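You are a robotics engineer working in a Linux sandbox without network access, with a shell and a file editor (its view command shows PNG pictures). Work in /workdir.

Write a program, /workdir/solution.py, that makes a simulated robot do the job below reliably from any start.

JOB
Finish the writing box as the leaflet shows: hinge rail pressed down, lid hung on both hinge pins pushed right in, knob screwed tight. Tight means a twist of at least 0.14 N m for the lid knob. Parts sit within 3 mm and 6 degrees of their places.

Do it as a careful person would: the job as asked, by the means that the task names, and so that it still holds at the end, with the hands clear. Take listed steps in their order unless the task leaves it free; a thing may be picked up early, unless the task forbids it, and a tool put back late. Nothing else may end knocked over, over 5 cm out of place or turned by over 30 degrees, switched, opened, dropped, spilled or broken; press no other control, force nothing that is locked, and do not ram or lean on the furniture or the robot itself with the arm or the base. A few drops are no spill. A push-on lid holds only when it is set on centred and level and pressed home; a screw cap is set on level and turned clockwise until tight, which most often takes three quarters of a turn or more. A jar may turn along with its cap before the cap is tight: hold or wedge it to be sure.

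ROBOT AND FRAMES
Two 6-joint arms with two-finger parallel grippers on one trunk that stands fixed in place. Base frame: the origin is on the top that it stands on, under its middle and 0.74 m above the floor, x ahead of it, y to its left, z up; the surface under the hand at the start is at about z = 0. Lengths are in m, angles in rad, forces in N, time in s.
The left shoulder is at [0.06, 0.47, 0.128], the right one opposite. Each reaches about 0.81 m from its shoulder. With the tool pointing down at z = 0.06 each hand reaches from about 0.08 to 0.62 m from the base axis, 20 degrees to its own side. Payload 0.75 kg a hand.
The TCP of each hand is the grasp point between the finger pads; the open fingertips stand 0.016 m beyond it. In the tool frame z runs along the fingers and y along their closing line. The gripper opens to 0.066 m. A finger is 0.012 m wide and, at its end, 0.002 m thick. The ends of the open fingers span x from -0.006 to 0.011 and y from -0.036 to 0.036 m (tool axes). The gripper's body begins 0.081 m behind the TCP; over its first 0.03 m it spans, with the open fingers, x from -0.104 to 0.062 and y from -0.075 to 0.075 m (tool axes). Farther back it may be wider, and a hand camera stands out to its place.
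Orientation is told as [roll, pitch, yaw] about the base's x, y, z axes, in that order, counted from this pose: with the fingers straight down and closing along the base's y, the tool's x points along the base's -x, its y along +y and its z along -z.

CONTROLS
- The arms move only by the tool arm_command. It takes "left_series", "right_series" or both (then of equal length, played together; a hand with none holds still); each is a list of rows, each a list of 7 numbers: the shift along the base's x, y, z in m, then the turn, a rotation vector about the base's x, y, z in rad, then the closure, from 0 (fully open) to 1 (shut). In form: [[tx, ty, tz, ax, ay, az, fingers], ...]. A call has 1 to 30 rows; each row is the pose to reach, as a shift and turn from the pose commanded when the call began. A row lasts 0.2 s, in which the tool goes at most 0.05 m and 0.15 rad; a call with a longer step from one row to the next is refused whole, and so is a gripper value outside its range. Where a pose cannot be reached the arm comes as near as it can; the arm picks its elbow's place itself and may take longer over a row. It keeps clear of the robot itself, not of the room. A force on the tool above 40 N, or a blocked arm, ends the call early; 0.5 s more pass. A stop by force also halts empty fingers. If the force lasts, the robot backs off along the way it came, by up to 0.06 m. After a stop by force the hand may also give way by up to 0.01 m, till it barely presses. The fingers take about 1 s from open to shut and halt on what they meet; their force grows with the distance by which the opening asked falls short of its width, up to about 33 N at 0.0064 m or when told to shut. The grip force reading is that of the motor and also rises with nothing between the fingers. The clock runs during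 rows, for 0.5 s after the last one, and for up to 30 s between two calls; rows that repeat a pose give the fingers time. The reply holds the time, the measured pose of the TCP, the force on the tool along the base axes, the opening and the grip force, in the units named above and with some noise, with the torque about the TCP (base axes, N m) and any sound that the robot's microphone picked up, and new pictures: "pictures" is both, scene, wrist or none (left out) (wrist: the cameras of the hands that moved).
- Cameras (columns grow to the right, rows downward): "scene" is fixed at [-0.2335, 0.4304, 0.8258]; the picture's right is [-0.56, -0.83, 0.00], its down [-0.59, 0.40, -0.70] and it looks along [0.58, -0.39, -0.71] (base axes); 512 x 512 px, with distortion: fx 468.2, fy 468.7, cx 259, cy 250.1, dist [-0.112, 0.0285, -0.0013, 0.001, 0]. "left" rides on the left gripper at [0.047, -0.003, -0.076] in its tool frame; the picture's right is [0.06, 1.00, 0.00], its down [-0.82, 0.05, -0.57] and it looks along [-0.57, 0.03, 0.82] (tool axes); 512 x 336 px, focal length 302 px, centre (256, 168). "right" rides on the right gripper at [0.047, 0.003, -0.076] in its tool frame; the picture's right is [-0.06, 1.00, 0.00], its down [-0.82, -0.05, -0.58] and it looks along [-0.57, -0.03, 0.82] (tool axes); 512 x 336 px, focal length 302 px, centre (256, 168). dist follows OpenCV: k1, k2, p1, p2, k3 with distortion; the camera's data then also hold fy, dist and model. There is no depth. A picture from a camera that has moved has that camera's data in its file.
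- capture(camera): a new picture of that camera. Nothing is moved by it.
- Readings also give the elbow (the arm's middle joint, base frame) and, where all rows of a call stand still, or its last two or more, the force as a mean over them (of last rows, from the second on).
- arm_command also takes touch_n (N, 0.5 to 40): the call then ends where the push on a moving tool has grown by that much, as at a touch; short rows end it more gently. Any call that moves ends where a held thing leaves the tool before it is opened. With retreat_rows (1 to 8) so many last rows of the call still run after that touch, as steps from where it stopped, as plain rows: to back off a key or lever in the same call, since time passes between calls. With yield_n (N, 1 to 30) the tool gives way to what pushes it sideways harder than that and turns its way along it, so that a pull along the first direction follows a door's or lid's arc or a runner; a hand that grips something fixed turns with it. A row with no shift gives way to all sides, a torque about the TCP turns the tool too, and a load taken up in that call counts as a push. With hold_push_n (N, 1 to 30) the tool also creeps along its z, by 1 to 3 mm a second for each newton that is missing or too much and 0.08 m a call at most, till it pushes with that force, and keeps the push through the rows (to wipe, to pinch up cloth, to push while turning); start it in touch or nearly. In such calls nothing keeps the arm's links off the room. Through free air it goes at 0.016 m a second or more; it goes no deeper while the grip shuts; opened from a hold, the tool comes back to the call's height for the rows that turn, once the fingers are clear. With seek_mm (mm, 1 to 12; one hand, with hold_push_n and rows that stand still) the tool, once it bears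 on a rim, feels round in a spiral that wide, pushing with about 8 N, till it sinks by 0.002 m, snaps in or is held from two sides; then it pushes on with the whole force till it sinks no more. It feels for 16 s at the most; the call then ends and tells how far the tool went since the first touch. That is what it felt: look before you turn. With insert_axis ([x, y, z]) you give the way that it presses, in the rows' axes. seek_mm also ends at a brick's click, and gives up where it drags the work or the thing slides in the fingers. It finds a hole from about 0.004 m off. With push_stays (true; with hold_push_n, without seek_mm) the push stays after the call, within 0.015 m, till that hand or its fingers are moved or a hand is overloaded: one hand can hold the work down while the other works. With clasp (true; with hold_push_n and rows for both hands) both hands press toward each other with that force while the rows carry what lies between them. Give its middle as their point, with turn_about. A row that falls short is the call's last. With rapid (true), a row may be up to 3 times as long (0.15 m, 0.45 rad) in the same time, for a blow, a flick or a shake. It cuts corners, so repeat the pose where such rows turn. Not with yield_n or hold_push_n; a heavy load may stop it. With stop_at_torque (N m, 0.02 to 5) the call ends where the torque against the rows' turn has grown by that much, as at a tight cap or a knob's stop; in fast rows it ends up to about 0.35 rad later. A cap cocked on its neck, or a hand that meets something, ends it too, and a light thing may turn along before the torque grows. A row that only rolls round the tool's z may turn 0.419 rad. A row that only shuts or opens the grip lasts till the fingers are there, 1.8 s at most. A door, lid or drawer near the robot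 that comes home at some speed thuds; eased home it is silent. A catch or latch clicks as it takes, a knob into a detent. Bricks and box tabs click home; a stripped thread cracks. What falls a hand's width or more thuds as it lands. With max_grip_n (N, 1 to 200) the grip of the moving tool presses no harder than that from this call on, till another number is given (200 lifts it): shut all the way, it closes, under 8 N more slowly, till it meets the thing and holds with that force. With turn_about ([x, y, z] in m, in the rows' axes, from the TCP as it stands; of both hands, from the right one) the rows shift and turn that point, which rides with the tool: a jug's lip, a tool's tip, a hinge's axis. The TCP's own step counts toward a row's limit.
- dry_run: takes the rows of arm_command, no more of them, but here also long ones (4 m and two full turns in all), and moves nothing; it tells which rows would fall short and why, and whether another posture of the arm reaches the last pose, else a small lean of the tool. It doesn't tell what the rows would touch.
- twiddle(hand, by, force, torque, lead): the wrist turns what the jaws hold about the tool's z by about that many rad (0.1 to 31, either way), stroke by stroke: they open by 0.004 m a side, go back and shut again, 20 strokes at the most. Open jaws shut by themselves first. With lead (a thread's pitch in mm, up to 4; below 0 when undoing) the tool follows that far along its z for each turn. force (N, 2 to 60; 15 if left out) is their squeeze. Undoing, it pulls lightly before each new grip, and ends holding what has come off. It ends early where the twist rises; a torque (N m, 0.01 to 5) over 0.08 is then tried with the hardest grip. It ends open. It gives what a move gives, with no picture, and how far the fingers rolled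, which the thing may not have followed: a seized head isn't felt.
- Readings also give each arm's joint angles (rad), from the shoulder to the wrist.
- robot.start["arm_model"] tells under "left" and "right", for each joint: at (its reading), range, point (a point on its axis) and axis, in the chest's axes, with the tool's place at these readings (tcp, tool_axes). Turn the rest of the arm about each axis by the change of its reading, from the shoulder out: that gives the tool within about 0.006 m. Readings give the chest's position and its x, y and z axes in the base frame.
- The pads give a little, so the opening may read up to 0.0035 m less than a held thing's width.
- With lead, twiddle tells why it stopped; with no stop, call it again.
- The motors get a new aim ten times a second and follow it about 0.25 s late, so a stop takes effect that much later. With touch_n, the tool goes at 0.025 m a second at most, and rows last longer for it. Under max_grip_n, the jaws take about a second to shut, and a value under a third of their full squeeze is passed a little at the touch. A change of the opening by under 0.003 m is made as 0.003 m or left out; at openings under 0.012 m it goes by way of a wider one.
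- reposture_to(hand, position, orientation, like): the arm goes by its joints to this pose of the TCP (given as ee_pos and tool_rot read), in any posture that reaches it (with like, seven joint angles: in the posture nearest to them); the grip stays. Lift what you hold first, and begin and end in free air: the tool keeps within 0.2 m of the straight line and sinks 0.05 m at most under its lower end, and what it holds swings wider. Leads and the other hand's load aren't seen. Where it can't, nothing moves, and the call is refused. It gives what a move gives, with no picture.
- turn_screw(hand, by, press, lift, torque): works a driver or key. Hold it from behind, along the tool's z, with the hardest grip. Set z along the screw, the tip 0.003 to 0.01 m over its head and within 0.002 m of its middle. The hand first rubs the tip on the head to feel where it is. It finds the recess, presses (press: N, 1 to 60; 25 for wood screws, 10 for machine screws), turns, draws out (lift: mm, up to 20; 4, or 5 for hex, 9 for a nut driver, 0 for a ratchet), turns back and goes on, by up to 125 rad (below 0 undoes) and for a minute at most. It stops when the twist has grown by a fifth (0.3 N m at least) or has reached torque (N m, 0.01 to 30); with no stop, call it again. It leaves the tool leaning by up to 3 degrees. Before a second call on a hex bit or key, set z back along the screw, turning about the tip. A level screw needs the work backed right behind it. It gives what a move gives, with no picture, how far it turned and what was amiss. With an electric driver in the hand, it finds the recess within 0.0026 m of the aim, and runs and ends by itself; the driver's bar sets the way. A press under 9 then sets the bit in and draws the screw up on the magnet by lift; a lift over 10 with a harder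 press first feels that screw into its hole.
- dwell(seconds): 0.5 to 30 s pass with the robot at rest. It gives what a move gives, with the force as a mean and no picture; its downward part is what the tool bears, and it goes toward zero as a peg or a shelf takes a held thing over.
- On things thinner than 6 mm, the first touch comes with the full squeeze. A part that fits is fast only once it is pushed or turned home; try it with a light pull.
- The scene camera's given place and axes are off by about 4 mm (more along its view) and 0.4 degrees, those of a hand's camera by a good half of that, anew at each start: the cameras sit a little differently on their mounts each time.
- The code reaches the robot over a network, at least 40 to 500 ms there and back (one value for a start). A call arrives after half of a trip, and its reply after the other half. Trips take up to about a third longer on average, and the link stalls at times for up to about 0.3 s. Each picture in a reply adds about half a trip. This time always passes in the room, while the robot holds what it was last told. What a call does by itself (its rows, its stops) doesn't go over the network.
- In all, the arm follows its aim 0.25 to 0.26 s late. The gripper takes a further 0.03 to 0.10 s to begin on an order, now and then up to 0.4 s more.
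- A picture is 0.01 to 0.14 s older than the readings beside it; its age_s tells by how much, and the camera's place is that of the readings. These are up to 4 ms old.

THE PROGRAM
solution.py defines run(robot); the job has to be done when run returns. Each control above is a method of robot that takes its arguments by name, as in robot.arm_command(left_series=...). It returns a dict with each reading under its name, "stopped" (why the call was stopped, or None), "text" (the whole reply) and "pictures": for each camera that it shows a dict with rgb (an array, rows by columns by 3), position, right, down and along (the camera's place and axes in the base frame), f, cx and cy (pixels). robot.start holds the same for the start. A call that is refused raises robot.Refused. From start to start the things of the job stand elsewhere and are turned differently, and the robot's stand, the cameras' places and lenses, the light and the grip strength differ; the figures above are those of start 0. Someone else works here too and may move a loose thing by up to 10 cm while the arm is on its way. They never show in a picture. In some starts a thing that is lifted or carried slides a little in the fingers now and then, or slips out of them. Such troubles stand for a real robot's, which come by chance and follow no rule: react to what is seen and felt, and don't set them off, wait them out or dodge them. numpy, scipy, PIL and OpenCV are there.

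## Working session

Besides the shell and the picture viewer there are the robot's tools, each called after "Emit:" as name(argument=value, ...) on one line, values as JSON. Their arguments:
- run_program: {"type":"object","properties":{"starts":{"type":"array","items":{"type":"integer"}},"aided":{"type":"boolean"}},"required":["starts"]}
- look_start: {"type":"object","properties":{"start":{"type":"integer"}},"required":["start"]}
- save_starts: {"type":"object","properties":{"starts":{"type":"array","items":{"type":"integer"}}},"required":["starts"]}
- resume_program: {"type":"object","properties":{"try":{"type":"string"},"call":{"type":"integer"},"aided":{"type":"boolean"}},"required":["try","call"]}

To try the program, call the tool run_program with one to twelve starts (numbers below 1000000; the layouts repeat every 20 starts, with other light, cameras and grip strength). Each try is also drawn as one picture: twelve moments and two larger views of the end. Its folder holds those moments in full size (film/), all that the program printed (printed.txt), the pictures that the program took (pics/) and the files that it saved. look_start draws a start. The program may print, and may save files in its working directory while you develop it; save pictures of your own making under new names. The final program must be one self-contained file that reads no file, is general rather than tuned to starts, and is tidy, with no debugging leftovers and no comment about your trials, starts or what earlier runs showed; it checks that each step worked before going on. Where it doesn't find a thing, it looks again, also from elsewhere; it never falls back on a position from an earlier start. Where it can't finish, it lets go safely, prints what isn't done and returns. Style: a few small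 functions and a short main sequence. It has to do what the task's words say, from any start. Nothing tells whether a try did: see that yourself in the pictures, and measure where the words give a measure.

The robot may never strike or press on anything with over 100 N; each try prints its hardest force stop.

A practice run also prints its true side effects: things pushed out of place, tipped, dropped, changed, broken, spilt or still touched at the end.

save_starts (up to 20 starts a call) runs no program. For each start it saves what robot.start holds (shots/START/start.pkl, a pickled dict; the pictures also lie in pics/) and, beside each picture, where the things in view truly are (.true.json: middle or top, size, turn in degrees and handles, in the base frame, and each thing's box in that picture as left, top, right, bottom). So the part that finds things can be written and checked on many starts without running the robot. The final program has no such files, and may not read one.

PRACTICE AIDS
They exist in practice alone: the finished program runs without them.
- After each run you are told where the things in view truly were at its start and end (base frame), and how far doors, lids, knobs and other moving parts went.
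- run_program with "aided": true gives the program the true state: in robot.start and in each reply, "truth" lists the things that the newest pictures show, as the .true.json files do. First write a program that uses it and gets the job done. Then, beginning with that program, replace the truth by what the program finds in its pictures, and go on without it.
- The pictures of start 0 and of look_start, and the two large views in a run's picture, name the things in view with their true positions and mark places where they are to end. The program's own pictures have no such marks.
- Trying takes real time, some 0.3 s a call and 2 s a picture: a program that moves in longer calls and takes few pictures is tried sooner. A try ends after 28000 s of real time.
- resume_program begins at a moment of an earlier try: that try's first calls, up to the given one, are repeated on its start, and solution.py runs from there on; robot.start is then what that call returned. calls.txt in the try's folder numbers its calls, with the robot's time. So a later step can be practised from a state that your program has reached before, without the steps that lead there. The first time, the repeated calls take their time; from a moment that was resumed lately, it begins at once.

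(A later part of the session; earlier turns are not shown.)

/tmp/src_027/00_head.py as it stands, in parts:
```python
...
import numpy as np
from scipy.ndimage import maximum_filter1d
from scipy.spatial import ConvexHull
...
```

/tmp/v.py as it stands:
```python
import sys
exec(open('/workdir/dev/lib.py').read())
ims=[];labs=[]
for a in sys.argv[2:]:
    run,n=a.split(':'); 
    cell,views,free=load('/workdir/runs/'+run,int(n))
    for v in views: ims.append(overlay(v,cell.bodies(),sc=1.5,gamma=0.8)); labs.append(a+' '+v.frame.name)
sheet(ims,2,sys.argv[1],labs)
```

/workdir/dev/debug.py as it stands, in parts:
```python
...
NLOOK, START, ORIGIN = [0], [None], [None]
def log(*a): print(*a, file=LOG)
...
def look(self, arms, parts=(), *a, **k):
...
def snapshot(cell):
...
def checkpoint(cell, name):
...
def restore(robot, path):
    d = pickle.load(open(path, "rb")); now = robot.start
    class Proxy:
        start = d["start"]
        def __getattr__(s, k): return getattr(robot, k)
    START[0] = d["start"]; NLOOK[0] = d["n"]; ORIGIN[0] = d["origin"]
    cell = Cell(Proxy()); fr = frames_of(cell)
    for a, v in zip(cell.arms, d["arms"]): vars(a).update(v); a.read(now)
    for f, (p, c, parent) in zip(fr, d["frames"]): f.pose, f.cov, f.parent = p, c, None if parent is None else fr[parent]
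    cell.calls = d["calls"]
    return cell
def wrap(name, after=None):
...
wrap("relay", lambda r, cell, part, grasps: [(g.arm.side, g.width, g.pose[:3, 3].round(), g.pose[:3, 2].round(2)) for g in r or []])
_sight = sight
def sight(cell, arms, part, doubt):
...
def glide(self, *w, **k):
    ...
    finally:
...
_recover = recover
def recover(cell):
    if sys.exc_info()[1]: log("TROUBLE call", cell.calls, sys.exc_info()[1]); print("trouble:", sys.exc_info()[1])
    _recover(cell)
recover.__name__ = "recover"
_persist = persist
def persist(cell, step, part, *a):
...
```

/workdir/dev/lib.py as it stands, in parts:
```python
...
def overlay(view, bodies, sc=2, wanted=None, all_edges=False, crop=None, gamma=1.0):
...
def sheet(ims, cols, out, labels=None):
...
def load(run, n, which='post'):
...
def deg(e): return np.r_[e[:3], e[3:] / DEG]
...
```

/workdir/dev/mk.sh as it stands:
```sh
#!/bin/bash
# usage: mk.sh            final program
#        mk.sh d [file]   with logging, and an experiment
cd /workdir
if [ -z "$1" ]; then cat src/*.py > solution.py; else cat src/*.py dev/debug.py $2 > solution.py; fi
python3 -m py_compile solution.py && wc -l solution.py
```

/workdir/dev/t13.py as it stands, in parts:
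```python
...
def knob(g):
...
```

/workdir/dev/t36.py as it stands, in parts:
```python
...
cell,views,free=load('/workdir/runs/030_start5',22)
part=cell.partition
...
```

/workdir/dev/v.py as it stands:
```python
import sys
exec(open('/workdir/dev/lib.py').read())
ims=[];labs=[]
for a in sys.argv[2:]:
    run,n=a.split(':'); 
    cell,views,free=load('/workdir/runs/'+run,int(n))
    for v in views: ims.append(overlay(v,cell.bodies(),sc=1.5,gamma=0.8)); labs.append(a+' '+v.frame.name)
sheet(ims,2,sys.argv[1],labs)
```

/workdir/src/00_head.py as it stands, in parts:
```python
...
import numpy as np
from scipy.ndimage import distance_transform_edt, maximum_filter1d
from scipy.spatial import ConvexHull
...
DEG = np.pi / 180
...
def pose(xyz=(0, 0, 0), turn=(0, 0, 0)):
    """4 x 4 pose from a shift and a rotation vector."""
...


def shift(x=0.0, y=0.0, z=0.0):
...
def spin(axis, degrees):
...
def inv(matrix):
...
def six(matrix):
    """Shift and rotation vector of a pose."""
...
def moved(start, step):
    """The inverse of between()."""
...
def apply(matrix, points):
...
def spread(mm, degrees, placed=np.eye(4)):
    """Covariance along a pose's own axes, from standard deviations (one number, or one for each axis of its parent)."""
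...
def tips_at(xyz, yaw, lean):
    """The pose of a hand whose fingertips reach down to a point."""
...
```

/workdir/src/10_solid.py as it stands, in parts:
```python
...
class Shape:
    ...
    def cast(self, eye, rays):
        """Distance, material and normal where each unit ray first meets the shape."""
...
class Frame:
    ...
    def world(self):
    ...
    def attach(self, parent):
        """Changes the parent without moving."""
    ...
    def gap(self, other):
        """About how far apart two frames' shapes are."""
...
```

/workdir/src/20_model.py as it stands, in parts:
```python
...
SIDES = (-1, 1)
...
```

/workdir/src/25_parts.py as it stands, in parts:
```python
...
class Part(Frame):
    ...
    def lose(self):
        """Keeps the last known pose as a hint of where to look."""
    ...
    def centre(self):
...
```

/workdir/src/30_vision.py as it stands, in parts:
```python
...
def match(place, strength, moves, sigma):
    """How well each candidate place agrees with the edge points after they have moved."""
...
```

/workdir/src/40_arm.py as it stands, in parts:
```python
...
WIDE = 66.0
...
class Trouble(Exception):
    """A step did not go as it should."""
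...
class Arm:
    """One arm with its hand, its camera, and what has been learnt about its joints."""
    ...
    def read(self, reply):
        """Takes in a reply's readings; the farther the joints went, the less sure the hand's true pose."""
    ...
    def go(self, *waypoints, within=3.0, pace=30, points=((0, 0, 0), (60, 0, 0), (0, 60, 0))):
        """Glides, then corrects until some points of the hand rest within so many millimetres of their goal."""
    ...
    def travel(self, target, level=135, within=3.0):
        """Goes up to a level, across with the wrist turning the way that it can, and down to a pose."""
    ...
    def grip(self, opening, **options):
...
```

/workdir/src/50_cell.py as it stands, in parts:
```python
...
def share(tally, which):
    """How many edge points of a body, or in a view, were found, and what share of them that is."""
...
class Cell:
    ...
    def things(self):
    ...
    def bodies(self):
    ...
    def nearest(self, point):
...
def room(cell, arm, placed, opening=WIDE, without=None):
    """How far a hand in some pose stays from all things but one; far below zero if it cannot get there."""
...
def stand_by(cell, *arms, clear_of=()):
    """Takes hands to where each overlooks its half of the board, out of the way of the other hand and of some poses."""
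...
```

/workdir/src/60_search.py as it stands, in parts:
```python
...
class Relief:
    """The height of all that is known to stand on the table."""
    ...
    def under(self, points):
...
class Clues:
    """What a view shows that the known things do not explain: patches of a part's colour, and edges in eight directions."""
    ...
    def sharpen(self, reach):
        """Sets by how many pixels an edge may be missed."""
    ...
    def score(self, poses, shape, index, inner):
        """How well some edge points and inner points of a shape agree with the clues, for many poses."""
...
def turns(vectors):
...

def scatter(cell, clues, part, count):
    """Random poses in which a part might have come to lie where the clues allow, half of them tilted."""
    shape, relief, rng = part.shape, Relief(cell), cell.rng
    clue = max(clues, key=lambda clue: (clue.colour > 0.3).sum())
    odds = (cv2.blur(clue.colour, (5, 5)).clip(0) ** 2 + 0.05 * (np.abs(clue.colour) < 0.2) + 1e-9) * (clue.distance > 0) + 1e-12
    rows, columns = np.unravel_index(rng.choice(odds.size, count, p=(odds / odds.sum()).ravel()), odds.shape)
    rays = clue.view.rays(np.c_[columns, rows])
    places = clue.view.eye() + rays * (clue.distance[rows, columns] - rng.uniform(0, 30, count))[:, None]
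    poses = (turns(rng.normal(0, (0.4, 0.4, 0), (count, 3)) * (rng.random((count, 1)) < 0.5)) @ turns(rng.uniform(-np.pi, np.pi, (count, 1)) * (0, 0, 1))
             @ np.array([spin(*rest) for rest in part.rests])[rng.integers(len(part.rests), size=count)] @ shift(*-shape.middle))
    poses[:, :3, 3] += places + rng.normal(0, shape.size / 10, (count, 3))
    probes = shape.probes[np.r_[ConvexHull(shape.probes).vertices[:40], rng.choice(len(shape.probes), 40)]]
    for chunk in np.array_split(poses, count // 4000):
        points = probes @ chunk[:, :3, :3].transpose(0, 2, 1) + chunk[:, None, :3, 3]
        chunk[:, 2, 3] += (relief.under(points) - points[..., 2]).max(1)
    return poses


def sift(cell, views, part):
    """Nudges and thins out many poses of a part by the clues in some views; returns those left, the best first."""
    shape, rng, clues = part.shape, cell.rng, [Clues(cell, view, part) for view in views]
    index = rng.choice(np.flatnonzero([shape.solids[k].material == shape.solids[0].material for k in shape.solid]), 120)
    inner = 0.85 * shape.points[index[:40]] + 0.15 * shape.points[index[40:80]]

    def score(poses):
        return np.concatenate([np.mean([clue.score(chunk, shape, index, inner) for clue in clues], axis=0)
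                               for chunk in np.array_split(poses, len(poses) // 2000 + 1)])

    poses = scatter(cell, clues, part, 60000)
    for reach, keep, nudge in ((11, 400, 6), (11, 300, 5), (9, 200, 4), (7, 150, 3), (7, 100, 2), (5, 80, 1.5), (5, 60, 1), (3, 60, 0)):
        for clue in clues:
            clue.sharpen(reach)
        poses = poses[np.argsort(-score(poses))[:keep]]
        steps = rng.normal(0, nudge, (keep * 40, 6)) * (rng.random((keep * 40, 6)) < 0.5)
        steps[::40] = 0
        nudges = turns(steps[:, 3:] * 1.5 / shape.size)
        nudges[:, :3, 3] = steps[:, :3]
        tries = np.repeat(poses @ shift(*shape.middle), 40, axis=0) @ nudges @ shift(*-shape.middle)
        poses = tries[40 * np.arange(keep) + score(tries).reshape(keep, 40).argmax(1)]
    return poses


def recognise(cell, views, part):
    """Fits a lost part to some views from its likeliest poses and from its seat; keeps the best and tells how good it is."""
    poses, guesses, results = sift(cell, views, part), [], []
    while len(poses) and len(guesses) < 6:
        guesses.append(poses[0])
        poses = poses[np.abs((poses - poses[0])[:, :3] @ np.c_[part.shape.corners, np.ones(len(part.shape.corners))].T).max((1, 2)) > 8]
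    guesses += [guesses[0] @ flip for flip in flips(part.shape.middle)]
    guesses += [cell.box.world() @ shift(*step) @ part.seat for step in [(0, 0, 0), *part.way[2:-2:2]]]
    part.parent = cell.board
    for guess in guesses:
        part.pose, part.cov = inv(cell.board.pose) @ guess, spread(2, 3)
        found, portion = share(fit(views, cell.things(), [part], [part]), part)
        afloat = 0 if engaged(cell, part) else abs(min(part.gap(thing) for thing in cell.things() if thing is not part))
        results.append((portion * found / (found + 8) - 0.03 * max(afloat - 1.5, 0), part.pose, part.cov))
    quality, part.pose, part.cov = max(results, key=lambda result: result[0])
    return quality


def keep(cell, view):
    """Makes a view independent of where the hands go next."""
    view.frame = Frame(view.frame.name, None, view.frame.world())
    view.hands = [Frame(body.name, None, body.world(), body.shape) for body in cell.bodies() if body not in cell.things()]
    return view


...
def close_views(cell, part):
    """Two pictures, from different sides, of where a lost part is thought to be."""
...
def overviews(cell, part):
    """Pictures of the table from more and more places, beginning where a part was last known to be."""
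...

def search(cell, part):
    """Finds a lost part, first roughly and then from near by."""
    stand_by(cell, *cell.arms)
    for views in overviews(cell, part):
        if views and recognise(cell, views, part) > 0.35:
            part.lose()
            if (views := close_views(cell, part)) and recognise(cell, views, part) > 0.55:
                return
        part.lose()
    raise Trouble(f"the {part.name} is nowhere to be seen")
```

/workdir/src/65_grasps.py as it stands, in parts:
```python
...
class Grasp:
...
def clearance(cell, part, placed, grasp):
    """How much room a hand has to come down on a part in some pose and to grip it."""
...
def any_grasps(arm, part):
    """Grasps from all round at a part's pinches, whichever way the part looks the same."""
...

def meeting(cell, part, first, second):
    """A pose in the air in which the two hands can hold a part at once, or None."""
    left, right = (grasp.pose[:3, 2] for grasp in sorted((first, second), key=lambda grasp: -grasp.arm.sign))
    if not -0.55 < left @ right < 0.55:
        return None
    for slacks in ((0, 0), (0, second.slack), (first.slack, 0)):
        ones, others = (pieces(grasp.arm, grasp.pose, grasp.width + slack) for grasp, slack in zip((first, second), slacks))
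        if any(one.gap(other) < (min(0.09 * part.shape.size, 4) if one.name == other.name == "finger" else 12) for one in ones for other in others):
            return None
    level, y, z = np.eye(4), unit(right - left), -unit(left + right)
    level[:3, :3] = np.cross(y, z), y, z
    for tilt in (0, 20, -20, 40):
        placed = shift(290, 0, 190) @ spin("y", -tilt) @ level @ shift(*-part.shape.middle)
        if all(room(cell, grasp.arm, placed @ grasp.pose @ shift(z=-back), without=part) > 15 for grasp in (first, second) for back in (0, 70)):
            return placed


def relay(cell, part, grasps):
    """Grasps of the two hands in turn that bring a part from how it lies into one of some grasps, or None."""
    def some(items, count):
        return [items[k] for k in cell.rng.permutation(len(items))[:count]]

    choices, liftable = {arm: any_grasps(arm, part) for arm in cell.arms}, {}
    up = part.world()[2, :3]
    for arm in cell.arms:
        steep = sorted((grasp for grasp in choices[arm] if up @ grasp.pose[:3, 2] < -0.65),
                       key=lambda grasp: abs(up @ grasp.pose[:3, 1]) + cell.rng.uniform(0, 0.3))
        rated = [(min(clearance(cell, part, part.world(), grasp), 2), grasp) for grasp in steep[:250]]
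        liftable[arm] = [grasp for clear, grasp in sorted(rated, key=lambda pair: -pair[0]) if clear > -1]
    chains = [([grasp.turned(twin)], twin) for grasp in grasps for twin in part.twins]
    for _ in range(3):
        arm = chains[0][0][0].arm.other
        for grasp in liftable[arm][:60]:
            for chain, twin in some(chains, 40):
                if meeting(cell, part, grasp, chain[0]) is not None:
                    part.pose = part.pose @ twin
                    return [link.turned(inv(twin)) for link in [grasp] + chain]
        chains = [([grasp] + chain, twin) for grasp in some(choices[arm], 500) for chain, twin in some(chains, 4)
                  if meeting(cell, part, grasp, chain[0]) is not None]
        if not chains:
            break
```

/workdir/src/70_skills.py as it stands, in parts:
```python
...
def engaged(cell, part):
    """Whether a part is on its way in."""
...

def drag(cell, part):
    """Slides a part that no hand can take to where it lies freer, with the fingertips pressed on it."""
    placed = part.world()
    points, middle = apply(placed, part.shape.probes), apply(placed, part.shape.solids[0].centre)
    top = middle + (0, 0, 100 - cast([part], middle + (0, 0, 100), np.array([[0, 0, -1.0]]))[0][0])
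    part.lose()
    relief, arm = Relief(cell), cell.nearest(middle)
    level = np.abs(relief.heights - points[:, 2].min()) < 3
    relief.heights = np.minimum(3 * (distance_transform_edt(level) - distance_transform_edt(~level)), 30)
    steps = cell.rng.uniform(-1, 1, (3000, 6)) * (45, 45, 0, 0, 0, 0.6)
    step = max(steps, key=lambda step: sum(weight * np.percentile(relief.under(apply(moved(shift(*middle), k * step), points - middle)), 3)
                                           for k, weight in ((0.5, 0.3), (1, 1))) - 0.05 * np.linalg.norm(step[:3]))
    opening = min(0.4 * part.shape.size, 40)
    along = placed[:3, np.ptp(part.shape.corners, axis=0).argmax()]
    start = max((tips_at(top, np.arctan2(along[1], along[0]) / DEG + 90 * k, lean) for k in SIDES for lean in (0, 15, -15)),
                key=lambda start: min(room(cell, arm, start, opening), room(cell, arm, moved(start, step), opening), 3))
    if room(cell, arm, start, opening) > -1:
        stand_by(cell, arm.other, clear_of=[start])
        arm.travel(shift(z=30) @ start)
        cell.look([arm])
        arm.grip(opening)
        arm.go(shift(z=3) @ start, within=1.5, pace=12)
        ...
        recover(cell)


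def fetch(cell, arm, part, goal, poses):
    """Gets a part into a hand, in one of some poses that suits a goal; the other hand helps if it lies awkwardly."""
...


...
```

```bash
cd /workdir && cp -r src /tmp/src_030 && grep -h "recognise" runs/02[6-9]_*/log.txt runs/030_*/log.txt | awk '{print $3, $4}' | sort | uniq -c; python3 - <<'E'
import re
s=open('/workdir/src/60_search.py').read()
s=s.replace('''def scatter(cell, clues, part, count):
    """Random poses in which a part might have come to lie where the clues allow, half of them tilted."""''','''def scatter(cell, clues, part, count, tilted):
    """Random poses in which a part might have come to lie, level or tilted, where the clues allow."""''')
s=s.replace('''    poses = (turns(rng.normal(0, (0.4, 0.4, 0), (count, 3)) * (rng.random((count, 1)) < 0.5)) @ turns(rng.uniform(-np.pi, np.pi, (count, 1)) * (0, 0, 1))
''','''    poses = (turns(rng.normal(0, (0.4, 0.4, 0), (count, 3)) * tilted) @ turns(rng.uniform(-np.pi, np.pi, (count, 1)) * (0, 0, 1))
''')
s=s.replace('''def sift(cell, views, part):
    """Nudges and thins out many poses of a part by the clues in some views; returns those left, the best first."""
    shape, rng, clues = part.shape, cell.rng, [Clues(cell, view, part) for view in views]
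''','''def sift(cell, clues, part, tilted):
    """Nudges and thins out many poses of a part by some clues; returns the best few that differ."""
    shape, rng = part.shape, cell.rng
''')
old=s[s.index('    poses = scatter(cell, clues, part, 60000)'):s.index('    guesses += [guesses[0] @ flip')]
new='''    poses, best = scatter(cell, clues, part, 32000, tilted), []
    for reach, keep, nudge in ((11, 250, 6), (11, 200, 5), (9, 140, 4), (7, 100, 3), (7, 70, 2), (5, 50, 1.5), (5, 40, 1), (3, 40, 0)):
        for clue in clues:
            clue.sharpen(reach)
        poses = poses[np.argsort(-score(poses))[:keep]]
        steps = rng.normal(0, nudge, (keep * 40, 6)) * (rng.random((keep * 40, 6)) < 0.5) * (1, 1, tilted, tilted, tilted, 1)
        steps[::40] = 0
        tries = np.repeat(poses @ shift(*shape.middle), 40, axis=0)
        tries[:, :3, :3] = turns(steps[:, 3:] * 1.5 / shape.size)[:, :3, :3] @ tries[:, :3, :3]
        tries[:, :3, 3] += steps[:, :3] - tries[:, :3, :3] @ shape.middle
        poses = tries[40 * np.arange(keep) + score(tries).reshape(keep, 40).argmax(1)]
    while len(poses) and len(best) < 4:
        best.append(poses[0])
        poses = poses[np.abs((poses - poses[0])[:, :3] @ np.c_[shape.corners, np.ones(len(shape.corners))].T).max((1, 2)) > 8]
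    return best


def recognise(cell, views, part):
    """Fits a lost part to some views from its likeliest poses and from its seat; keeps the best and tells how good it is."""
    clues, results = [Clues(cell, view, part) for view in views], []
    guesses = sift(cell, clues, part, True) + sift(cell, clues, part, False)
'''
s=s.replace(old,new)
open('/workdir/src/60_search.py','w').write(s)
E
cat > dev/t37.py <<'E'
# re-run stored recognitions; usage: t37.py runpattern [name]
exec(open('/workdir/dev/lib.py').read())
import re
for run in sorted(sum((glob.glob('/workdir/runs/'+a) for a in sys.argv[1].split(',')),[])):
    for l in open(run+'/log.txt'):
        m=re.match(r"  recognise (\d+) (.*?) (\[.*?\]) t \d+ q (\S+) \[(.*?)\] est-true \[(.*?)\](.*)",l)
        if not m or (len(sys.argv)>2 and m[2] not in sys.argv[2].split(',')): continue
        if len(sys.argv)>3 and m[1] not in sys.argv[3].split(','): continue
        n=int(m[1]); cell,views,free=load(run,n); p=free[0]
        err=np.array(m[6].split(),float); true=apply(inv(cell.board.pose)@p.world(),p.shape.middle)-err
        p.lose(); t0=time.time(); q=recognise(cell,views,p)
        e=apply(inv(cell.board.pose)@p.world(),p.shape.middle)-true
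        print(run[14:],n,m[2],len(views),'old q',m[4],'err %.1f'%np.linalg.norm(err),'| new q %.2f err %.1f t %.0f'%(q,np.linalg.norm(e),time.time()-t0),m[7],flush=True)
E
(python3 dev/t37.py '030_start17,030_start14,030_start11' > /tmp/o1 2>&1 &  python3 dev/t37.py '030_start3,030_start9,028_start0,028_start18' > /tmp/o2 2>&1; wait); cat /tmp/o1 /tmp/o2
```

```text
     14 knob ['left',
     12 knob ['left']
     18 knob left
    152 left pin
      2 lid ['left',
     14 lid ['right',
     12 lid ['right']
      1 lid left
     24 lid right
      1 lid scene
     27 partition ['left',
      1 partition ['right',
     77 partition left
     96 partition right
     10 partition scene
     82 right pin
030_start11 6 lid 1 old q 0.59 err 14.4 | new q 0.44 err 33.5 t 11  yaw 18.0 tilt 3
030_start11 9 lid 2 old q 0.89 err 0.9 | new q 0.89 err 0.9 t 19  yaw 18.0 tilt 3
030_start11 11 knob 1 old q 0.55 err 3.5 | new q 0.71 err 3.8 t 8  yaw 171.0 tilt 0
030_start11 14 knob 2 old q 0.88 err 0.2 | new q 0.92 err 0.3 t 17  yaw 171.0 tilt 0
030_start11 19 partition 2 old q 0.73 err 0.7 | new q 0.75 err 153.3 t 18  yaw -90.0 tilt 37
030_start11 22 partition 2 old q 0.70 err 0.7 | new q 0.71 err 0.8 t 18  yaw -90.0 tilt 37
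030_start14 6 lid 1 old q 0.96 err 1.2 | new q 0.96 err 1.2 t 11  yaw -90.0 tilt 0
030_start14 9 lid 2 old q 0.94 err 1.2 | new q 0.94 err 1.2 t 19  yaw -90.0 tilt 0
030_start14 11 knob 1 old q 0.78 err 2.8 | new q 0.62 err 8.5 t 7  yaw -44.0 tilt 0
030_start14 14 knob 2 old q 0.88 err 0.3 | new q 0.91 err 0.3 t 16  yaw -44.0 tilt 0
030_start14 19 partition 2 old q 0.69 err 12.2 | new q 0.93 err 0.7 t 17  yaw -90.0 tilt 0
030_start14 22 partition 2 old q 0.94 err 0.6 | new q 0.94 err 0.6 t 17  yaw -90.0 tilt 0
030_start17 6 lid 1 old q 0.86 err 1.1 | new q 0.85 err 1.2 t 11  yaw -71.0 tilt 3
030_start17 9 lid 2 old q 0.86 err 0.8 | new q 0.86 err 0.9 t 20  yaw -71.0 tilt 3
030_start17 11 knob 1 old q 0.78 err 1.0 | new q 0.78 err 1.3 t 8  yaw 78.0 tilt 0
030_start17 14 knob 2 old q 0.92 err 0.5 | new q 0.91 err 0.5 t 17  yaw 78.0 tilt 0
030_start17 19 partition 2 old q 0.64 err 14.6 | new q 0.93 err 0.7 t 17  yaw -90.0 tilt 0
030_start17 22 partition 2 old q 0.57 err 17.5 | new q 0.95 err 0.6 t 17  yaw -90.0 tilt 0
030_start17 26 partition 2 old q 0.82 err 14.9 | new q 0.94 err 0.7 t 17  yaw -90.0 tilt 0
030_start17 29 partition 2 old q 0.57 err 14.8 | new q 0.94 err 0.7 t 17  yaw -90.0 tilt 0
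030_start17 33 partition 2 old q 0.60 err 13.8 | new q 0.94 err 0.7 t 17  yaw -90.0 tilt 0
030_start17 36 partition 2 old q 0.93 err 0.5 | new q 0.93 err 0.5 t 16  yaw -90.0 tilt 0
028_start0 8 lid 1 old q 0.44 err 9.7 | new q 0.95 err 1.1 t 11  yaw 86.0 tilt 0
028_start0 11 lid 2 old q 0.93 err 1.1 | new q 0.93 err 1.1 t 19  yaw 86.0 tilt 0
028_start0 13 knob 1 old q 0.79 err 2.1 | new q 0.72 err 3.5 t 9  yaw -20.0 tilt 0
028_start0 16 knob 2 old q 0.88 err 0.3 | new q 0.91 err 0.7 t 17  yaw -20.0 tilt 0
028_start0 38 lid 2 old q 0.91 err 0.4 | new q 0.91 err 0.3 t 19  yaw 87.0 tilt 4
028_start0 41 lid 2 old q 0.91 err 0.5 | new q 0.91 err 0.5 t 18  yaw 87.0 tilt 4
028_start18 6 lid 1 old q 0.94 err 1.3 | new q 0.94 err 1.3 t 11  yaw -174.0 tilt 15
028_start18 9 lid 2 old q 0.92 err 0.8 | new q 0.92 err 0.8 t 18  yaw -174.0 tilt 15
028_start18 11 knob 1 old q 0.61 err 6.6 | new q 0.80 err 0.4 t 8  yaw -11.0 tilt 0
028_start18 14 knob 2 old q 0.89 err 0.3 | new q 0.90 err 0.3 t 15  yaw -11.0 tilt 0
028_start18 76 knob 2 old q 0.85 err 0.5 | new q 0.86 err 0.5 t 17  yaw -8.0 tilt 0
028_start18 79 knob 2 old q 0.86 err 0.7 | new q 0.87 err 1.1 t 17  yaw -8.0 tilt 0
030_start3 6 lid 1 old q 0.95 err 1.3 | new q 0.94 err 1.3 t 11  yaw -90.0 tilt 0
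030_start3 9 lid 2 old q 0.92 err 1.4 | new q 0.92 err 1.4 t 19  yaw -90.0 tilt 0
030_start3 11 knob 1 old q 0.72 err 2.8 | new q 0.73 err 0.3 t 8  yaw -146.0 tilt 0
030_start3 14 knob 2 old q 0.85 err 0.6 | new q 0.86 err 0.7 t 16  yaw -146.0 tilt 0
030_start3 19 partition 2 old q 0.79 err 0.6 | new q 0.77 err 0.6 t 17  yaw 131.0 tilt 90
030_start3 22 partition 2 old q 0.96 err 0.7 | new q 0.96 err 0.7 t 19  yaw 131.0 tilt 90
030_start9 6 lid 1 old q 0.93 err 1.1 | new q 0.93 err 1.1 t 12  yaw -90.0 tilt 0
030_start9 9 lid 2 old q 0.94 err 1.1 | new q 0.94 err 1.1 t 17  yaw -90.0 tilt 0
030_start9 11 knob 1 old q 0.76 err 1.9 | new q 0.73 err 1.3 t 7  yaw -21.0 tilt 0
030_start9 14 knob 2 old q 0.84 err 0.4 | new q 0.86 err 0.4 t 16  yaw -21.0 tilt 0
030_start9 19 partition 2 old q 0.96 err 0.7 | new q 0.97 err 0.7 t 15  yaw -89.0 tilt 0
030_start9 22 partition 2 old q 0.97 err 0.6 | new q 0.96 err 0.6 t 9  yaw -89.0 tilt 0
```

```bash
cd /workdir && cat > dev/t38.py <<'E'
exec(open('/workdir/dev/lib.py').read())
run,n=sys.argv[1].split(':')
cell,views,free=load('/workdir/runs/'+run,int(n)); p=free[0]; p.lose()
_fit=fit
def fit(views,bodies,free,wanted=None,*a,**k):
    t=_fit(views,bodies,free,wanted,*a,**k); print(deg(six(free[0].pose)),apply(free[0].pose,free[0].shape.middle),np.round(share(t,free[0]),2)); return t
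print(recognise(cell,views,p))
sheet([overlay(v,cell.bodies(),sc=1.5,gamma=0.8,wanted=[p]) for v in views],2,'/tmp/a.png')
E
python3 dev/t38.py 030_start11:19
```

```text
[-76.17  41.21  51.29  -0.52  37.06   0.21] [-63.51  41.41  68.05] [182.65   0.75]
[ -76.21   41.33   51.36  -57.19   -0.61 -170.52] [-63.55  41.48  68.11] [184.52   0.75]
[ -76.26   41.35   51.32  -57.3    -0.44 -170.58] [-63.58  41.46  68.06] [182.48   0.75]
[ -26.02  -34.28   58.79   72.46  -58.31 -125.03] [-44.22 -26.22  65.48] [62.11  0.74]
[-44.2  -82.82  24.48  89.95  -0.04  -0.81] [ -44.39 -103.82   24.5 ] [54.  1.]
[-75.77  35.7   44.72  91.28  25.07  26.65] [-64.43  18.08  43.44] [36.41  0.2 ]
[-75.46  58.48  70.38  86.86  24.64  29.56] [-63.54  41.2   70.76] [53.68  0.22]
[ -61.43   54.64   62.82   -3.74    9.44 -155.11] [-59.94  52.42  83.65] [96.93  0.4 ]
[ -76.17   41.28   51.31  -57.08   -0.67 -170.49] [-63.53  41.45  68.07] [183.62   0.75]
[-50.88  41.56  84.76 170.23   0.21 -57.18] [-63.55  41.39  68.02] [186.21   0.75]
[ -50.9    41.57   84.8     0.19 -142.91    0.52] [-63.56  41.41  68.05] [188.06   0.76]
[-45.06  29.82  21.17   0.66   1.59   2.5 ] [-44.48  29.59  42.16] [24.44  0.12]
[-44.75  29.87  56.78   1.47  -1.01  -4.33] [-45.14  29.35  77.77] [35.98  0.15]
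[-48.29  29.99  40.02   0.48   0.62  -0.6 ] [-48.07  29.81  61.02] [24.02  0.12]
[-45.17  28.8   28.36   1.34   1.08  -0.25] [-44.78  28.3   49.35] [21.52  0.12]
0.7534083658594273
```

View /tmp/a.png

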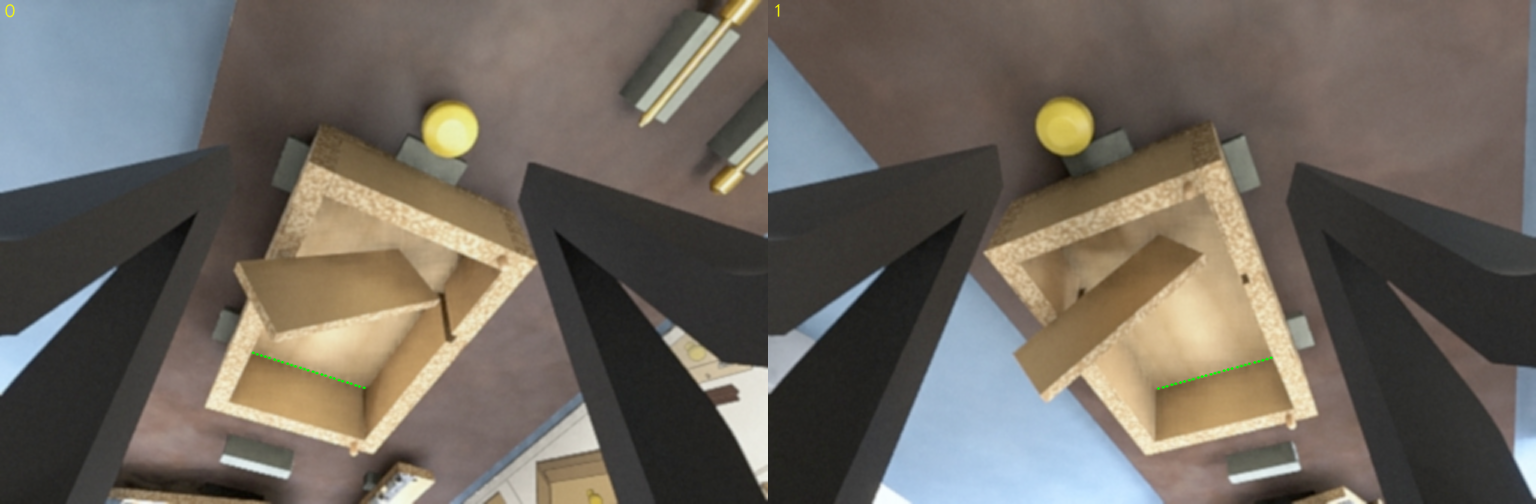

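```bash
cd /workdir && python3 - <<'E'
s=open('/workdir/src/60_search.py').read()
old=s[s.index("        afloat = 0 if engaged"):s.index("def keep(cell, view)")]
new='''        gap = 0 if engaged(cell, part) else min(part.gap(thing) for thing in cell.things() if thing is not part)
        quality = portion * found / (found + 8) - 0.03 * max(gap - 1.5, 0) - 0.07 * max(-gap - 1.5, 0)
        results.append((quality + 0.08 * np.log(found + 1), quality, part.pose, part.cov))
    _, quality, part.pose, part.cov = max(results, key=lambda result: result[0])
    return quality


'''
s=s.replace(old,new)
old=s[s.index("def search(cell, part)"):]
new='''def check_neighbours(cell, views, part):
    """Looks whether the loose parts beside a part are still where they were, and finds those that are not."""
    for other in cell.parts:
        if other is not part and other.parent is cell.board and other.gap(part) < 30:
            other.cov = spread(1, 1)
            tally = fit(views, cell.things(), [other], [other])
            if tally and share(tally, other)[1] < 0.45:
                other.lose()
                search(cell, other)


def search(cell, part):
    """Finds a lost part, first roughly and then from near by."""
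    stand_by(cell, *cell.arms)
    for views in overviews(cell, part):
        if views and recognise(cell, views, part) > 0.35:
            part.lose()
            if (views := close_views(cell, part)) and recognise(cell, views, part) > 0.55:
                return check_neighbours(cell, views, part)
        part.lose()
    raise Trouble(f"the {part.name} is nowhere to be seen")
'''
s=s.replace(old,new)
open('/workdir/src/60_search.py','w').write(s)
E
grep -n "look\b" runs/030_start5/log.txt | head -3; cat dev/fake.py | head -40
```

```text
2:  look 1 call 5 t 1.0 box [-0.14 -0.11 -0.23]
4:  look 2 call 11 t 0.8 box [ 0.05 -0.35 -0.12]
6:  look 3 call 12 t 0.9 box [-0.26 -0.09 -0.23]
import sys; sys.path.insert(0,'/workdir/dev')
exec(open('/workdir/dev/lib.py').read())
exec(open('/workdir/src/90_main.py').read())
import inspect
class Robot:
    class Refused(Exception): pass
    def __init__(s,n):
        s.start=pickle.load(open(f'/workdir/shots/{n}/start.pkl','rb')); s.state={k:v for k,v in s.start.items() if k.startswith(('left_','right_'))}
        s.cmd={h:reading(s.start,h) for h in ('left','right')}; s.worst={}; s.calls=0
    def note(s,what,value):
        st=[f for f in inspect.stack(0)]; names=[f.function for f in st if f.function not in ('note','arm_command','call','send','glide','go','travel','<module>','run','persist','<genexpr>','trial')]
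        key=(what,'<'.join(names[:1]+names[-1:]))
        if value<s.worst.get(key,1e9): s.worst[key]=value
    def arm_command(s,**kw):
        cell=s.cell; s.calls+=1
        for arm in cell.arms:
            rows=kw.get(arm.side+'_series')
            if not rows: continue
            j=arm.joints; other=cell.arm(-arm.sign)
            for i,r in enumerate(rows):
                T=moved(s.cmd[arm.side],np.array(r[:6])*(1000,1000,1000,1,1,1)); j=arm.inverse(T,j)
                m=np.minimum(j-arm.limits[:,0],arm.limits[:,1]-j)-[0,0,0.35,0,0,0]
                if m.min()<0.05: s.note(f'{arm.side} joint {m.argmin()}',m.min())
                if i%2==0 and len(rows)>6:
                    keep=arm.hand.pose; arm.hand.pose=T
                    g=arm.hand.gap(other.hand)
                    if g<14: s.note('hands',g)
                    held=[p for p in cell.parts if p.parent is arm.hand]
                    for th in cell.things()+[cell.leaflet]:
                        if th in held: continue
                        g=min(p.gap(th) for p in (arm.hand,*arm.fingers))
                        if g<4: s.note(f'{arm.side}-{th.name}',g)
                        g=min([p.gap(th) for p in held]+[99])
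                        if g<8 and i>6 and i<len(rows)-4: s.note(f'{held[0].name}-{th.name}',g)
                    arm.hand.pose=keep
            s.cmd[arm.side]=T
            s.state[arm.side+'_ee_pos']=T[:3,3]/1000; s.state[arm.side+'_tool_rot']=Rotation.from_matrix((T@DOWN)[:3,:3]).as_euler('xyz')
            s.state[arm.side+'_joint angles']=np.insert(j,2,0)
            o=(1-rows[-1][6])*66
            near=[p for p in cell.parts if p.parent and min(np.linalg.norm(apply(p.world(),p.shape.corners)-T[:3,3],axis=1))<42 and (p.parent is arm.hand or getattr(s,'wants',None) is p)]
```

```bash
cd /workdir && python3 - <<'E'
s=open('/workdir/src/65_grasps.py').read()
s=s.replace('''def meeting(cell''','''def steep(cell, part, grasps):
    """Those of some grasps that come from above where a part lies, the ones that close level first."""
    up = part.world()[2, :3]
    return sorted((grasp for grasp in grasps if up @ grasp.pose[:3, 2] < -0.65),
                  key=lambda grasp: abs(up @ grasp.pose[:3, 1]) + cell.rng.uniform(0, 0.3))


def meeting(cell''')
old=s[s.index("    up = part.world()[2, :3]\n    for arm in cell.arms:"):s.index("        liftable[arm] = ")]
s=s.replace(old,'''    for arm in cell.arms:
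        rated = [(min(clearance(cell, part, part.world(), grasp), 2), grasp) for grasp in steep(cell, part, choices[arm])[:250]]
''')
s=s.replace('''    for _ in range(3):
        arm = chains[0][0][0].arm.other
''','''    for _ in range(3 * any(liftable.values())):
        arm = chains[0][0][0].arm.other
''')
open('/workdir/src/65_grasps.py','w').write(s)
s=open('/workdir/src/70_skills.py').read()
old=s[s.index("def drag(cell, part):"):s.index("def fetch(")]
new='''def freeing_step(cell, arm, part, pivot):
    """A shift and turn about a point, along what a part lies on, after which a hand can take it in the most ways."""
    placed, relief = shift(*-pivot) @ part.world(), Relief(cell)
    grasps = steep(cell, part, any_grasps(arm, part))[:14]

    def bump(step):
        points = np.vstack([apply(moved(shift(*pivot), k * step) @ placed, part.shape.probes) for k in (0.3, 0.65, 1)])
        return max((relief.under(points) - points[:, 2]).max(), 2)

    steps = sorted(cell.rng.uniform(-1, 1, (1500, 6)) * (50, 50, 0, 0, 0, 0.7), key=bump)[:40]
    return max(steps, key=lambda step: sum(clearance(cell, part, moved(shift(*pivot), step) @ placed, grasp) > -1 for grasp in grasps))


def drag(cell, part):
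    """Slides a part that no hand can take to where it lies freer, with the fingertips pressed on it."""
    above = apply(part.world(), part.shape.solids[0].centre) + (0, 0, 100)
    top = above - (0, 0, cast([part], above, np.array([[0, 0, -1.0]]))[0][0])
    arm, opening = cell.nearest(top), min(0.4 * part.shape.size, 40)
    along = part.world()[:3, np.ptp(part.shape.corners, axis=0).argmax()]
    part.lose()
    step = freeing_step(cell, arm, part, top)
    start = max((tips_at(top, np.arctan2(along[1], along[0]) / DEG + 90 * k, lean) for lean in (0, 15, -15, 30, -30) for k in SIDES),
                key=lambda start: min(room(cell, arm, start, opening), room(cell, arm, moved(start, step), opening), 2))
    if room(cell, arm, start, opening) > -1:
        stand_by(cell, arm.other, clear_of=[start])
        arm.travel(shift(z=30) @ start)
        cell.look([arm])
        arm.grip(opening)
        arm.go(shift(z=3) @ start, within=1.5, pace=12)
        arm.glide(shift(z=-7) @ start, shift(z=-7) @ moved(start, step), pace=4, free=False)
        recover(cell)


'''
s=s.replace(old,new)
open('/workdir/src/70_skills.py','w').write(s)
s=open('/workdir/src/00_head.py').read()
s=s.replace("import distance_transform_edt, maximum_filter1d","import maximum_filter1d")
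open('/workdir/src/00_head.py','w').write(s)

s=open('/workdir/dev/debug.py').read()
s=s.replace('''    _recover(cell)
recover.__name__''','''    _recover(cell)
    if sys.exc_info()[1]: checkpoint(cell, "call%d" % cell.calls)
recover.__name__''')
s=s.replace('''_sight = sight''','''wrap("freeing_step", lambda r, *a: (deg(r),))
_sight = sight''')
open('/workdir/dev/debug.py','w').write(s)
E
cat > dev/t36.py <<'E'
exec(open('/workdir/dev/lib.py').read())
cell,views,free=load('/workdir/runs/030_start5',22)
part=cell.partition
cell.knob.pose=shift(-81,178,39)@spin('x',180)
top=part.centre()+(0,0,3); part.lose(); t0=time.time()
step=freeing_step(cell,cell.left,part,top); print(deg(step),time.time()-t0)
part.pose=moved(shift(*top),step)@shift(*-top)@part.pose; part.attach(cell.board)
p=part;arm=cell.left
gs=[Grasp(arm,g,p.width) for g in p.grasps]; gs=[g for g in gs if clearance(cell,p,cell.box.world()@p.seat,g)>-1.5]
ch=relay(cell,p,gs); print(time.time()-t0)
for i,g in enumerate(ch or []):
    print('      ',g.arm.side,g.width,'tcp',g.pose[:3,3].round(),'z',g.pose[:3,2].round(2),'y',g.pose[:3,1].round(2))
E
python3 dev/t36.py; sed -n '/def pack/,/^def restore/p' dev/debug.py | head; grep -n "held thing left" -B8 -A25 runs/028_start7/log.txt | grep -v "moved" | cut -c1-170 | head -50
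```

```text
[21.68 14.6   0.   -0.   -0.    5.97] 21.636133909225464
46.584166526794434
       left 42 tcp [-21. -13.  21.] z [-0.  1.  0.] y [-0. -0.  1.]
       right 42 tcp [21. -1. 21.] z [-0.97 -0.26  0.  ] y [ 0. -0. -1.]
       left 6 tcp [-25.  -0.  34.] z [ 0.26  0.   -0.97] y [0. 1. 0.]
def pack(cell):
    return dict(snapshot(cell), calls=cell.calls, origin=ORIGIN[0],
                arms=[{k: v for k, v in vars(a).items() if isinstance(v, (np.ndarray, float, int))} for a in cell.arms], start=START[0], n=NLOOK[0])
def restore(robot, path):
132-align right lid 0.6
133-  look 31 call 138 t 1.3 box [-0.15 -0.33 -0.07]
137:   TEXT call 144 stopped in row 5 (right hand): the held thing left the tool; the commanded pose is now the measured one
138:TROUBLE call 144 the right arm stopped: stopped in row 5 (right hand): the held thing left the tool; the commanded pose is now the measured one
139-search lid
140-close_views lid
141-  look 32 call 154 t 0.8 box [ 0.17 -0.79  0.07]
143-  look 33 call 156 t 0.9 box [ 0.16 -0.65 -0.23]
145-  recognise 34 lid ['left', 'left'] t 9 q 0.86 [-32.52  -0.59  64.87  -0.11   0.01  -0.55] est-true [ 0.3 -0.2 -1. ] yaw -91.0 tilt 0
146-close_views lid
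147-  look 35 call 159 t 0.9 box [ 0.22 -0.65 -0.04]
149-  look 36 call 161 t 0.8 box [ 0.12 -0.4  -0.18]
151-  recognise 37 lid ['left', 'left'] t 9 q 0.88 [-32.61  -0.37  65.07  -0.1    0.06  -0.61] est-true [ 0.2  0.1 -0.8] yaw -91.0 tilt 0
152-direct_grasp lid
153-  direct_grasp -> [0] 26
154-take lid
155-  look 38 call 165 t 0.9 box [ 0.31 -0.73 -0.22]
158-  look 39 call 168 t 0.7 box [ 0.15 -0.75 -0.34]
161-  take -> right opening 3.4 F [ 0.32  1.62 -0.44] off [ 0.93 -0.2   0.06  0.08 -0.08 -0.06]
162-watch left
163-  look 40 call 176 t 1.8 box [-0.11 -0.47 -0.08]
```

```bash
cd /workdir && python3 - <<'E'
s=open('/workdir/dev/debug.py').read()
s=s.replace("return dict(snapshot(cell), calls=cell.calls, origin=ORIGIN[0],","return dict(snapshot(cell), calls=cell.calls, origin=ORIGIN[0], plans=[([(g.arm.sign, g.pose, g.width, g.slack) for g in p.plan or []], p.origin) for p in cell.parts],")
s=s.replace('''    cell.calls = d["calls"]
''','''    for p, (plan, origin) in zip(cell.parts, d.get("plans", [])): p.plan, p.origin = [Grasp(cell.arm(g[0]), *g[1:]) for g in plan], origin
    cell.calls = d["calls"]
''')
open('/workdir/dev/debug.py','w').write(s)
E
cat > dev/drop.py <<'E'


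# experiment: let a part go after it has been moved for some rows
ROWS = {}
_send = Arm.send
def send(self, aims, **options):
    held = next((p for p in self.cell.parts if p.parent is self.hand), None)
    if held and held.name in ROWS and self.closure > 0.99 and not any(g.arm is not self and g.arm.closure > 0.99 for g in held.plan) and len(aims) > 3:
        n = ROWS[held.name]
        if n < len(aims):
            del ROWS[held.name]
            _send(self, aims[:n + 1], **options)
            log("EXPERIMENT drop", held.name, "at", deg(six(inv(self.cell.box.world()) @ held.world())))
            self.grip(min(self.opening + 15, WIDE)); self.grip(0)
            return "dropped on purpose"
        ROWS[held.name] -= len(aims)
    return _send(self, aims, **options)
Arm.send = send
_run = run
def run(robot):
    rng = np.random.default_rng(int(abs(robot.start["left_ee_pos"][0]) * 1e4) + SEED)
    ROWS.update({name: int(rng.integers(3, 42)) for name, p in CHANCE.items() if rng.random() < p})
    log("DROPS", ROWS)
    _run(robot)
E
cat > /tmp/e.py <<'E'
SEED = 1
CHANCE = {"partition": 0, "hinge rail": 0.7, "lid": 0.7, "left pin": 0.6, "right pin": 0.6, "knob": 1, "pen rest": 1}
E
dev/mk.sh d "dev/drop.py /tmp/e.py"
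```

```text
1875 solution.py
```

Emit:
run_program(starts=[1,4,6,10], aided=true)

```text
start 1: the program ran to its end; ended at 1945 s after 832 calls; force stops 0; side effects: none; picture: runs/031_start1/film.png
truly, at the start (base frame, m): box partition middle [0.255, 0.3, 0.039], turned -90.0 degrees; box lid middle [0.274, -0.24, 0.037], turned -90.0 degrees; pen rest middle [0.41, 0.312, 0.031], turned -90.0 degrees; hinge pin middle [0.35, 0.209, 0.033], turned 0.0 degrees; hinge pin middle [0.41, 0.199, 0.033], turned 180.0 degrees; hinge rail middle [0.402, -0.24, 0.037], turned -90.0 degrees; lid knob middle [0.273, 0.261, 0.027], turned -175.0 degrees
truly, at the end (base frame, m): box lid middle [0.255, 0.01, 0.067], turned -90.0 degrees; pen rest middle [0.322, 0.01, 0.082], turned -90.0 degrees; hinge pin middle [0.299, 0.086, 0.079], turned 0.0 degrees; hinge pin middle [0.299, -0.068, 0.079], turned 0.0 degrees; hinge rail middle [0.315, 0.009, 0.075], turned -90.0 degrees; lid knob middle [0.25, 0.01, 0.086], turned -133.0 degrees; plywood writing box middle [0.276, 0.009, 0.044], turned -90.0 degrees; hinged box board middle [0.32, 0.01, 0.018], turned -90.0 degrees; writing box leaflet middle [0.608, -0.032, 0.133], turned -90.0 degrees
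trouble: the partition does not go in
trouble: the right arm stopped: dropped on purpose
trouble: the right arm stopped: dropped on purpose
trouble: the lid does not go in
trouble: the left arm stopped: dropped on purpose
trouble: the knob is not where it was
trouble: the left arm stopped: dropped on purpose
trouble: the left arm stopped: dropped on purpose

start 4: the program ran to its end; ended at 31 s after 20 calls; force stops 0; side effects: none; picture: runs/031_start4/film.png
truly, at the start (base frame, m): box partition middle [0.255, 0.25, 0.039], turned -90.0 degrees; box lid middle [0.28, -0.301, 0.037], turned 103.0 degrees; pen rest middle [0.41, 0.262, 0.031], turned -90.0 degrees; hinge pin middle [0.35, 0.159, 0.033], turned 0.0 degrees; hinge pin middle [0.41, 0.149, 0.033], turned 180.0 degrees; hinge rail middle [0.402, -0.29, 0.037], turned -90.0 degrees; lid knob middle [0.306, 0.208, 0.027], turned 58.0 degrees; writing box leaflet middle [0.609, -0.155, 0.133], turned -88.0 degrees
truly, at the end (base frame, m): box partition middle [0.255, 0.25, 0.039], turned -90.0 degrees; box lid middle [0.28, -0.301, 0.037], turned 103.0 degrees; pen rest middle [0.41, 0.262, 0.031], turned -90.0 degrees; hinge pin middle [0.35, 0.159, 0.033], turned 0.0 degrees; hinge pin middle [0.41, 0.149, 0.033], turned 180.0 degrees; hinge rail middle [0.402, -0.29, 0.037], turned -90.0 degrees; lid knob middle [0.306, 0.208, 0.027], turned 58.0 degrees; plywood writing box middle [0.275, -0.04, 0.044], turned -90.0 degrees; hinged box board middle [0.32, -0.04, 0.018], turned -90.0 degrees; writing box leaflet middle [0.609, -0.155, 0.133], turned -88.0 degrees
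Stopped because the right hand's camera does not make out the board. Not done: partition, hinge rail, lid, left pin, right pin, knob, pen rest

start 6: the program ran to its end; ended at 1374 s after 646 calls; force stops 0; side effects: none; picture: runs/031_start6/film.png
truly, at the start (base frame, m): box partition middle [0.305, 0.25, 0.039], turned -90.0 degrees; box lid middle [0.324, -0.29, 0.037], turned -90.0 degrees; pen rest middle [0.46, 0.262, 0.031], turned -90.0 degrees; hinge pin middle [0.4, 0.159, 0.033], turned 0.0 degrees; hinge pin middle [0.46, 0.149, 0.033], turned 180.0 degrees; hinge rail middle [0.452, -0.29, 0.037], turned -90.0 degrees; lid knob middle [0.347, 0.144, 0.027], turned 45.0 degrees; plywood writing box middle [0.325, -0.04, 0.044], turned -90.0 degrees; hinged box board middle [0.37, -0.04, 0.018], turned -90.0 degrees; writing box leaflet middle [0.654, -0.056, 0.133], turned -88.0 degrees
truly, at the end (base frame, m): box lid middle [0.303, -0.041, 0.067], turned -90.0 degrees; pen rest middle [0.372, -0.04, 0.082], turned -90.0 degrees; hinge pin middle [0.348, -0.118, 0.079], turned 180.0 degrees; hinge rail middle [0.364, -0.04, 0.075], turned -90.0 degrees; lid knob middle [0.298, -0.041, 0.086], turned 17.0 degrees; plywood writing box middle [0.325, -0.04, 0.044], turned -90.0 degrees; hinged box board middle [0.37, -0.04, 0.018], turned -90.0 degrees
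trouble: the right arm stopped: dropped on purpose
trouble: the lid does not sit right
trouble: the left arm stopped: dropped on purpose
trouble: the left arm stopped: dropped on purpose
trouble: the left arm stopped: dropped on purpose

start 10: the program crashed; ended at 411 s after 192 calls; force stops 0; side effects: none; picture: runs/031_start10/film.png
truly, at the start (base frame, m): box partition middle [0.305, 0.35, 0.039], turned -90.0 degrees; box lid middle [0.308, -0.199, 0.037], turned -71.0 degrees; pen rest middle [0.46, 0.362, 0.031], turned -90.0 degrees; hinge pin middle [0.4, 0.259, 0.033], turned 0.0 degrees; hinge pin middle [0.46, 0.249, 0.033], turned 180.0 degrees; hinge rail middle [0.452, -0.19, 0.037], turned -90.0 degrees; lid knob middle [0.354, 0.236, 0.027], turned -31.0 degrees
truly, at the end (base frame, m): box partition middle [0.326, 0.09, 0.042], turned -90.0 degrees; box lid middle [0.307, -0.2, 0.037], turned -71.0 degrees; pen rest middle [0.46, 0.362, 0.031], turned -90.0 degrees; hinge pin middle [0.4, 0.259, 0.033], turned 0.0 degrees; hinge pin middle [0.46, 0.249, 0.033], turned 180.0 degrees; hinge rail middle [0.365, 0.06, 0.075], turned -90.0 degrees; lid knob middle [0.354, 0.236, 0.027], turned -31.0 degrees; plywood writing box middle [0.326, 0.06, 0.044], turned -90.0 degrees; hinged box board middle [0.37, 0.06, 0.018], turned -90.0 degrees; writing box leaflet middle [0.665, 0.004, 0.133], turned -89.0 degrees
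trouble: the right arm stopped: dropped on purpose
trouble: the right arm stopped: stopped in row 6 (right hand): the held thing left the tool; the commanded pose is now the measured one
Traceback (most recent call last):
  File "solution.py", line 1873, in run
    _run(robot)
    ~~~~^^^^^^^
  File "solution.py", line 1701, in run
    persist(cell, *steps[0])
    ~~~~~~~^^^^^^^^^^^^^^^^^
  File "solution.py", line 1837, in persist
    _persist(cell, step, part, *a)
    ~~~~~~~~^^^^^^^^^^^^^^^^^^^^^^
  File "solution.py", line 1671, in persist
    return step(cell, part)
  File "solution.py", line 1550, in fit_lid
    arm = insert(cell, part, 2.5)
  File "solution.py", line 1476, in insert
    offer(cell, arm, part, part.seat, entry, part.grasps, part.post)
    ~~~~~^^^^^^^^^^^^^^^^^^^^^^^^^^^^^^^^^^^^^^^^^^^^^^^^^^^^^^^^^^^
  File "solution.py", line 1454, in offer
    fetch(cell, arm, part, goal, poses)
    ~~~~~^^^^^^^^^^^^^^^^^^^^^^^^^^^^^^
  File "solution.py", line 1408, in fetch
    part.plan = [grasp] if (grasp := direct_grasp(cell, part, grasps)) else relay(cell, part, grasps)
                                                                            ~~~~~^^^^^^^^^^^^^^^^^^^^
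  File "solution.py", line 1791, in g
    r = f(*a, **k)
  File "solution.py", line 1273, in relay
    arm = chains[0][0][0].arm.other
          ~~~~~~^^^
IndexError: list index out of range
```

```bash
cd /workdir; cat runs/031_start4/log.txt | cut -c1-200 | head -30; python3 dev/v.py /tmp/a.png 031_start4:1 031_start4:4 031_start4:5 031_start4:6
```

```text
DROPS {'lid': 23, 'left pin': 25, 'right pin': 23, 'knob': 26, 'pen rest': 4}
  look 1 call 5 t 1.0 box [ 0.01 -0.14  0.05]
      left moved [ 1.87 -3.8   0.06  0.17  1.42 -1.27] board:519/541 box:226/246 partition:95/96 left pin:21/27 right pin:25/28 pen rest:63/65
  look 2 call 11 t 1.1 box [ 0.07 -0.21  0.05]
      left moved [-0.13 -0.78 -0.39 -0.14  0.16 -0.16] board:519/536 box:239/257 partition:92/92 left pin:24/28 right pin:24/27 pen rest:58/59
  look 3 call 12 t 1.0 box [-0.4  -0.18  0.08]
      right moved [ 5.71 -9.16  0.5  -0.53 -0.74  1.64] board:240/413 box:174/181 hinge rail:195/206
  look 4 call 14 t 0.8 box [-0.42 -0.08  0.05]
      right moved [ 4.94 -8.57  0.3  -0.55 -0.81  1.47] board:246/438 box:305/309 hinge rail:159/165
  look 5 call 16 t 1.3 box [-0.36  0.14  0.06]
      right moved [ 4.18 -8.24  0.5  -0.45 -0.75  1.42] board:218/369 box:462/484 hinge rail:169/180
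clear_awayTraceback (most recent call last):
  File "/workdir/dev/v.py", line 6, in <module>
    cell,views,free=load('/workdir/runs/'+run,int(n))
                    ~~~~^^^^^^^^^^^^^^^^^^^^^^^^^^^^^
  File "<string>", line 46, in load
FileNotFoundError: [Errno 2] No such file or directory: '/workdir/runs/031_start4/L006.pkl'
```

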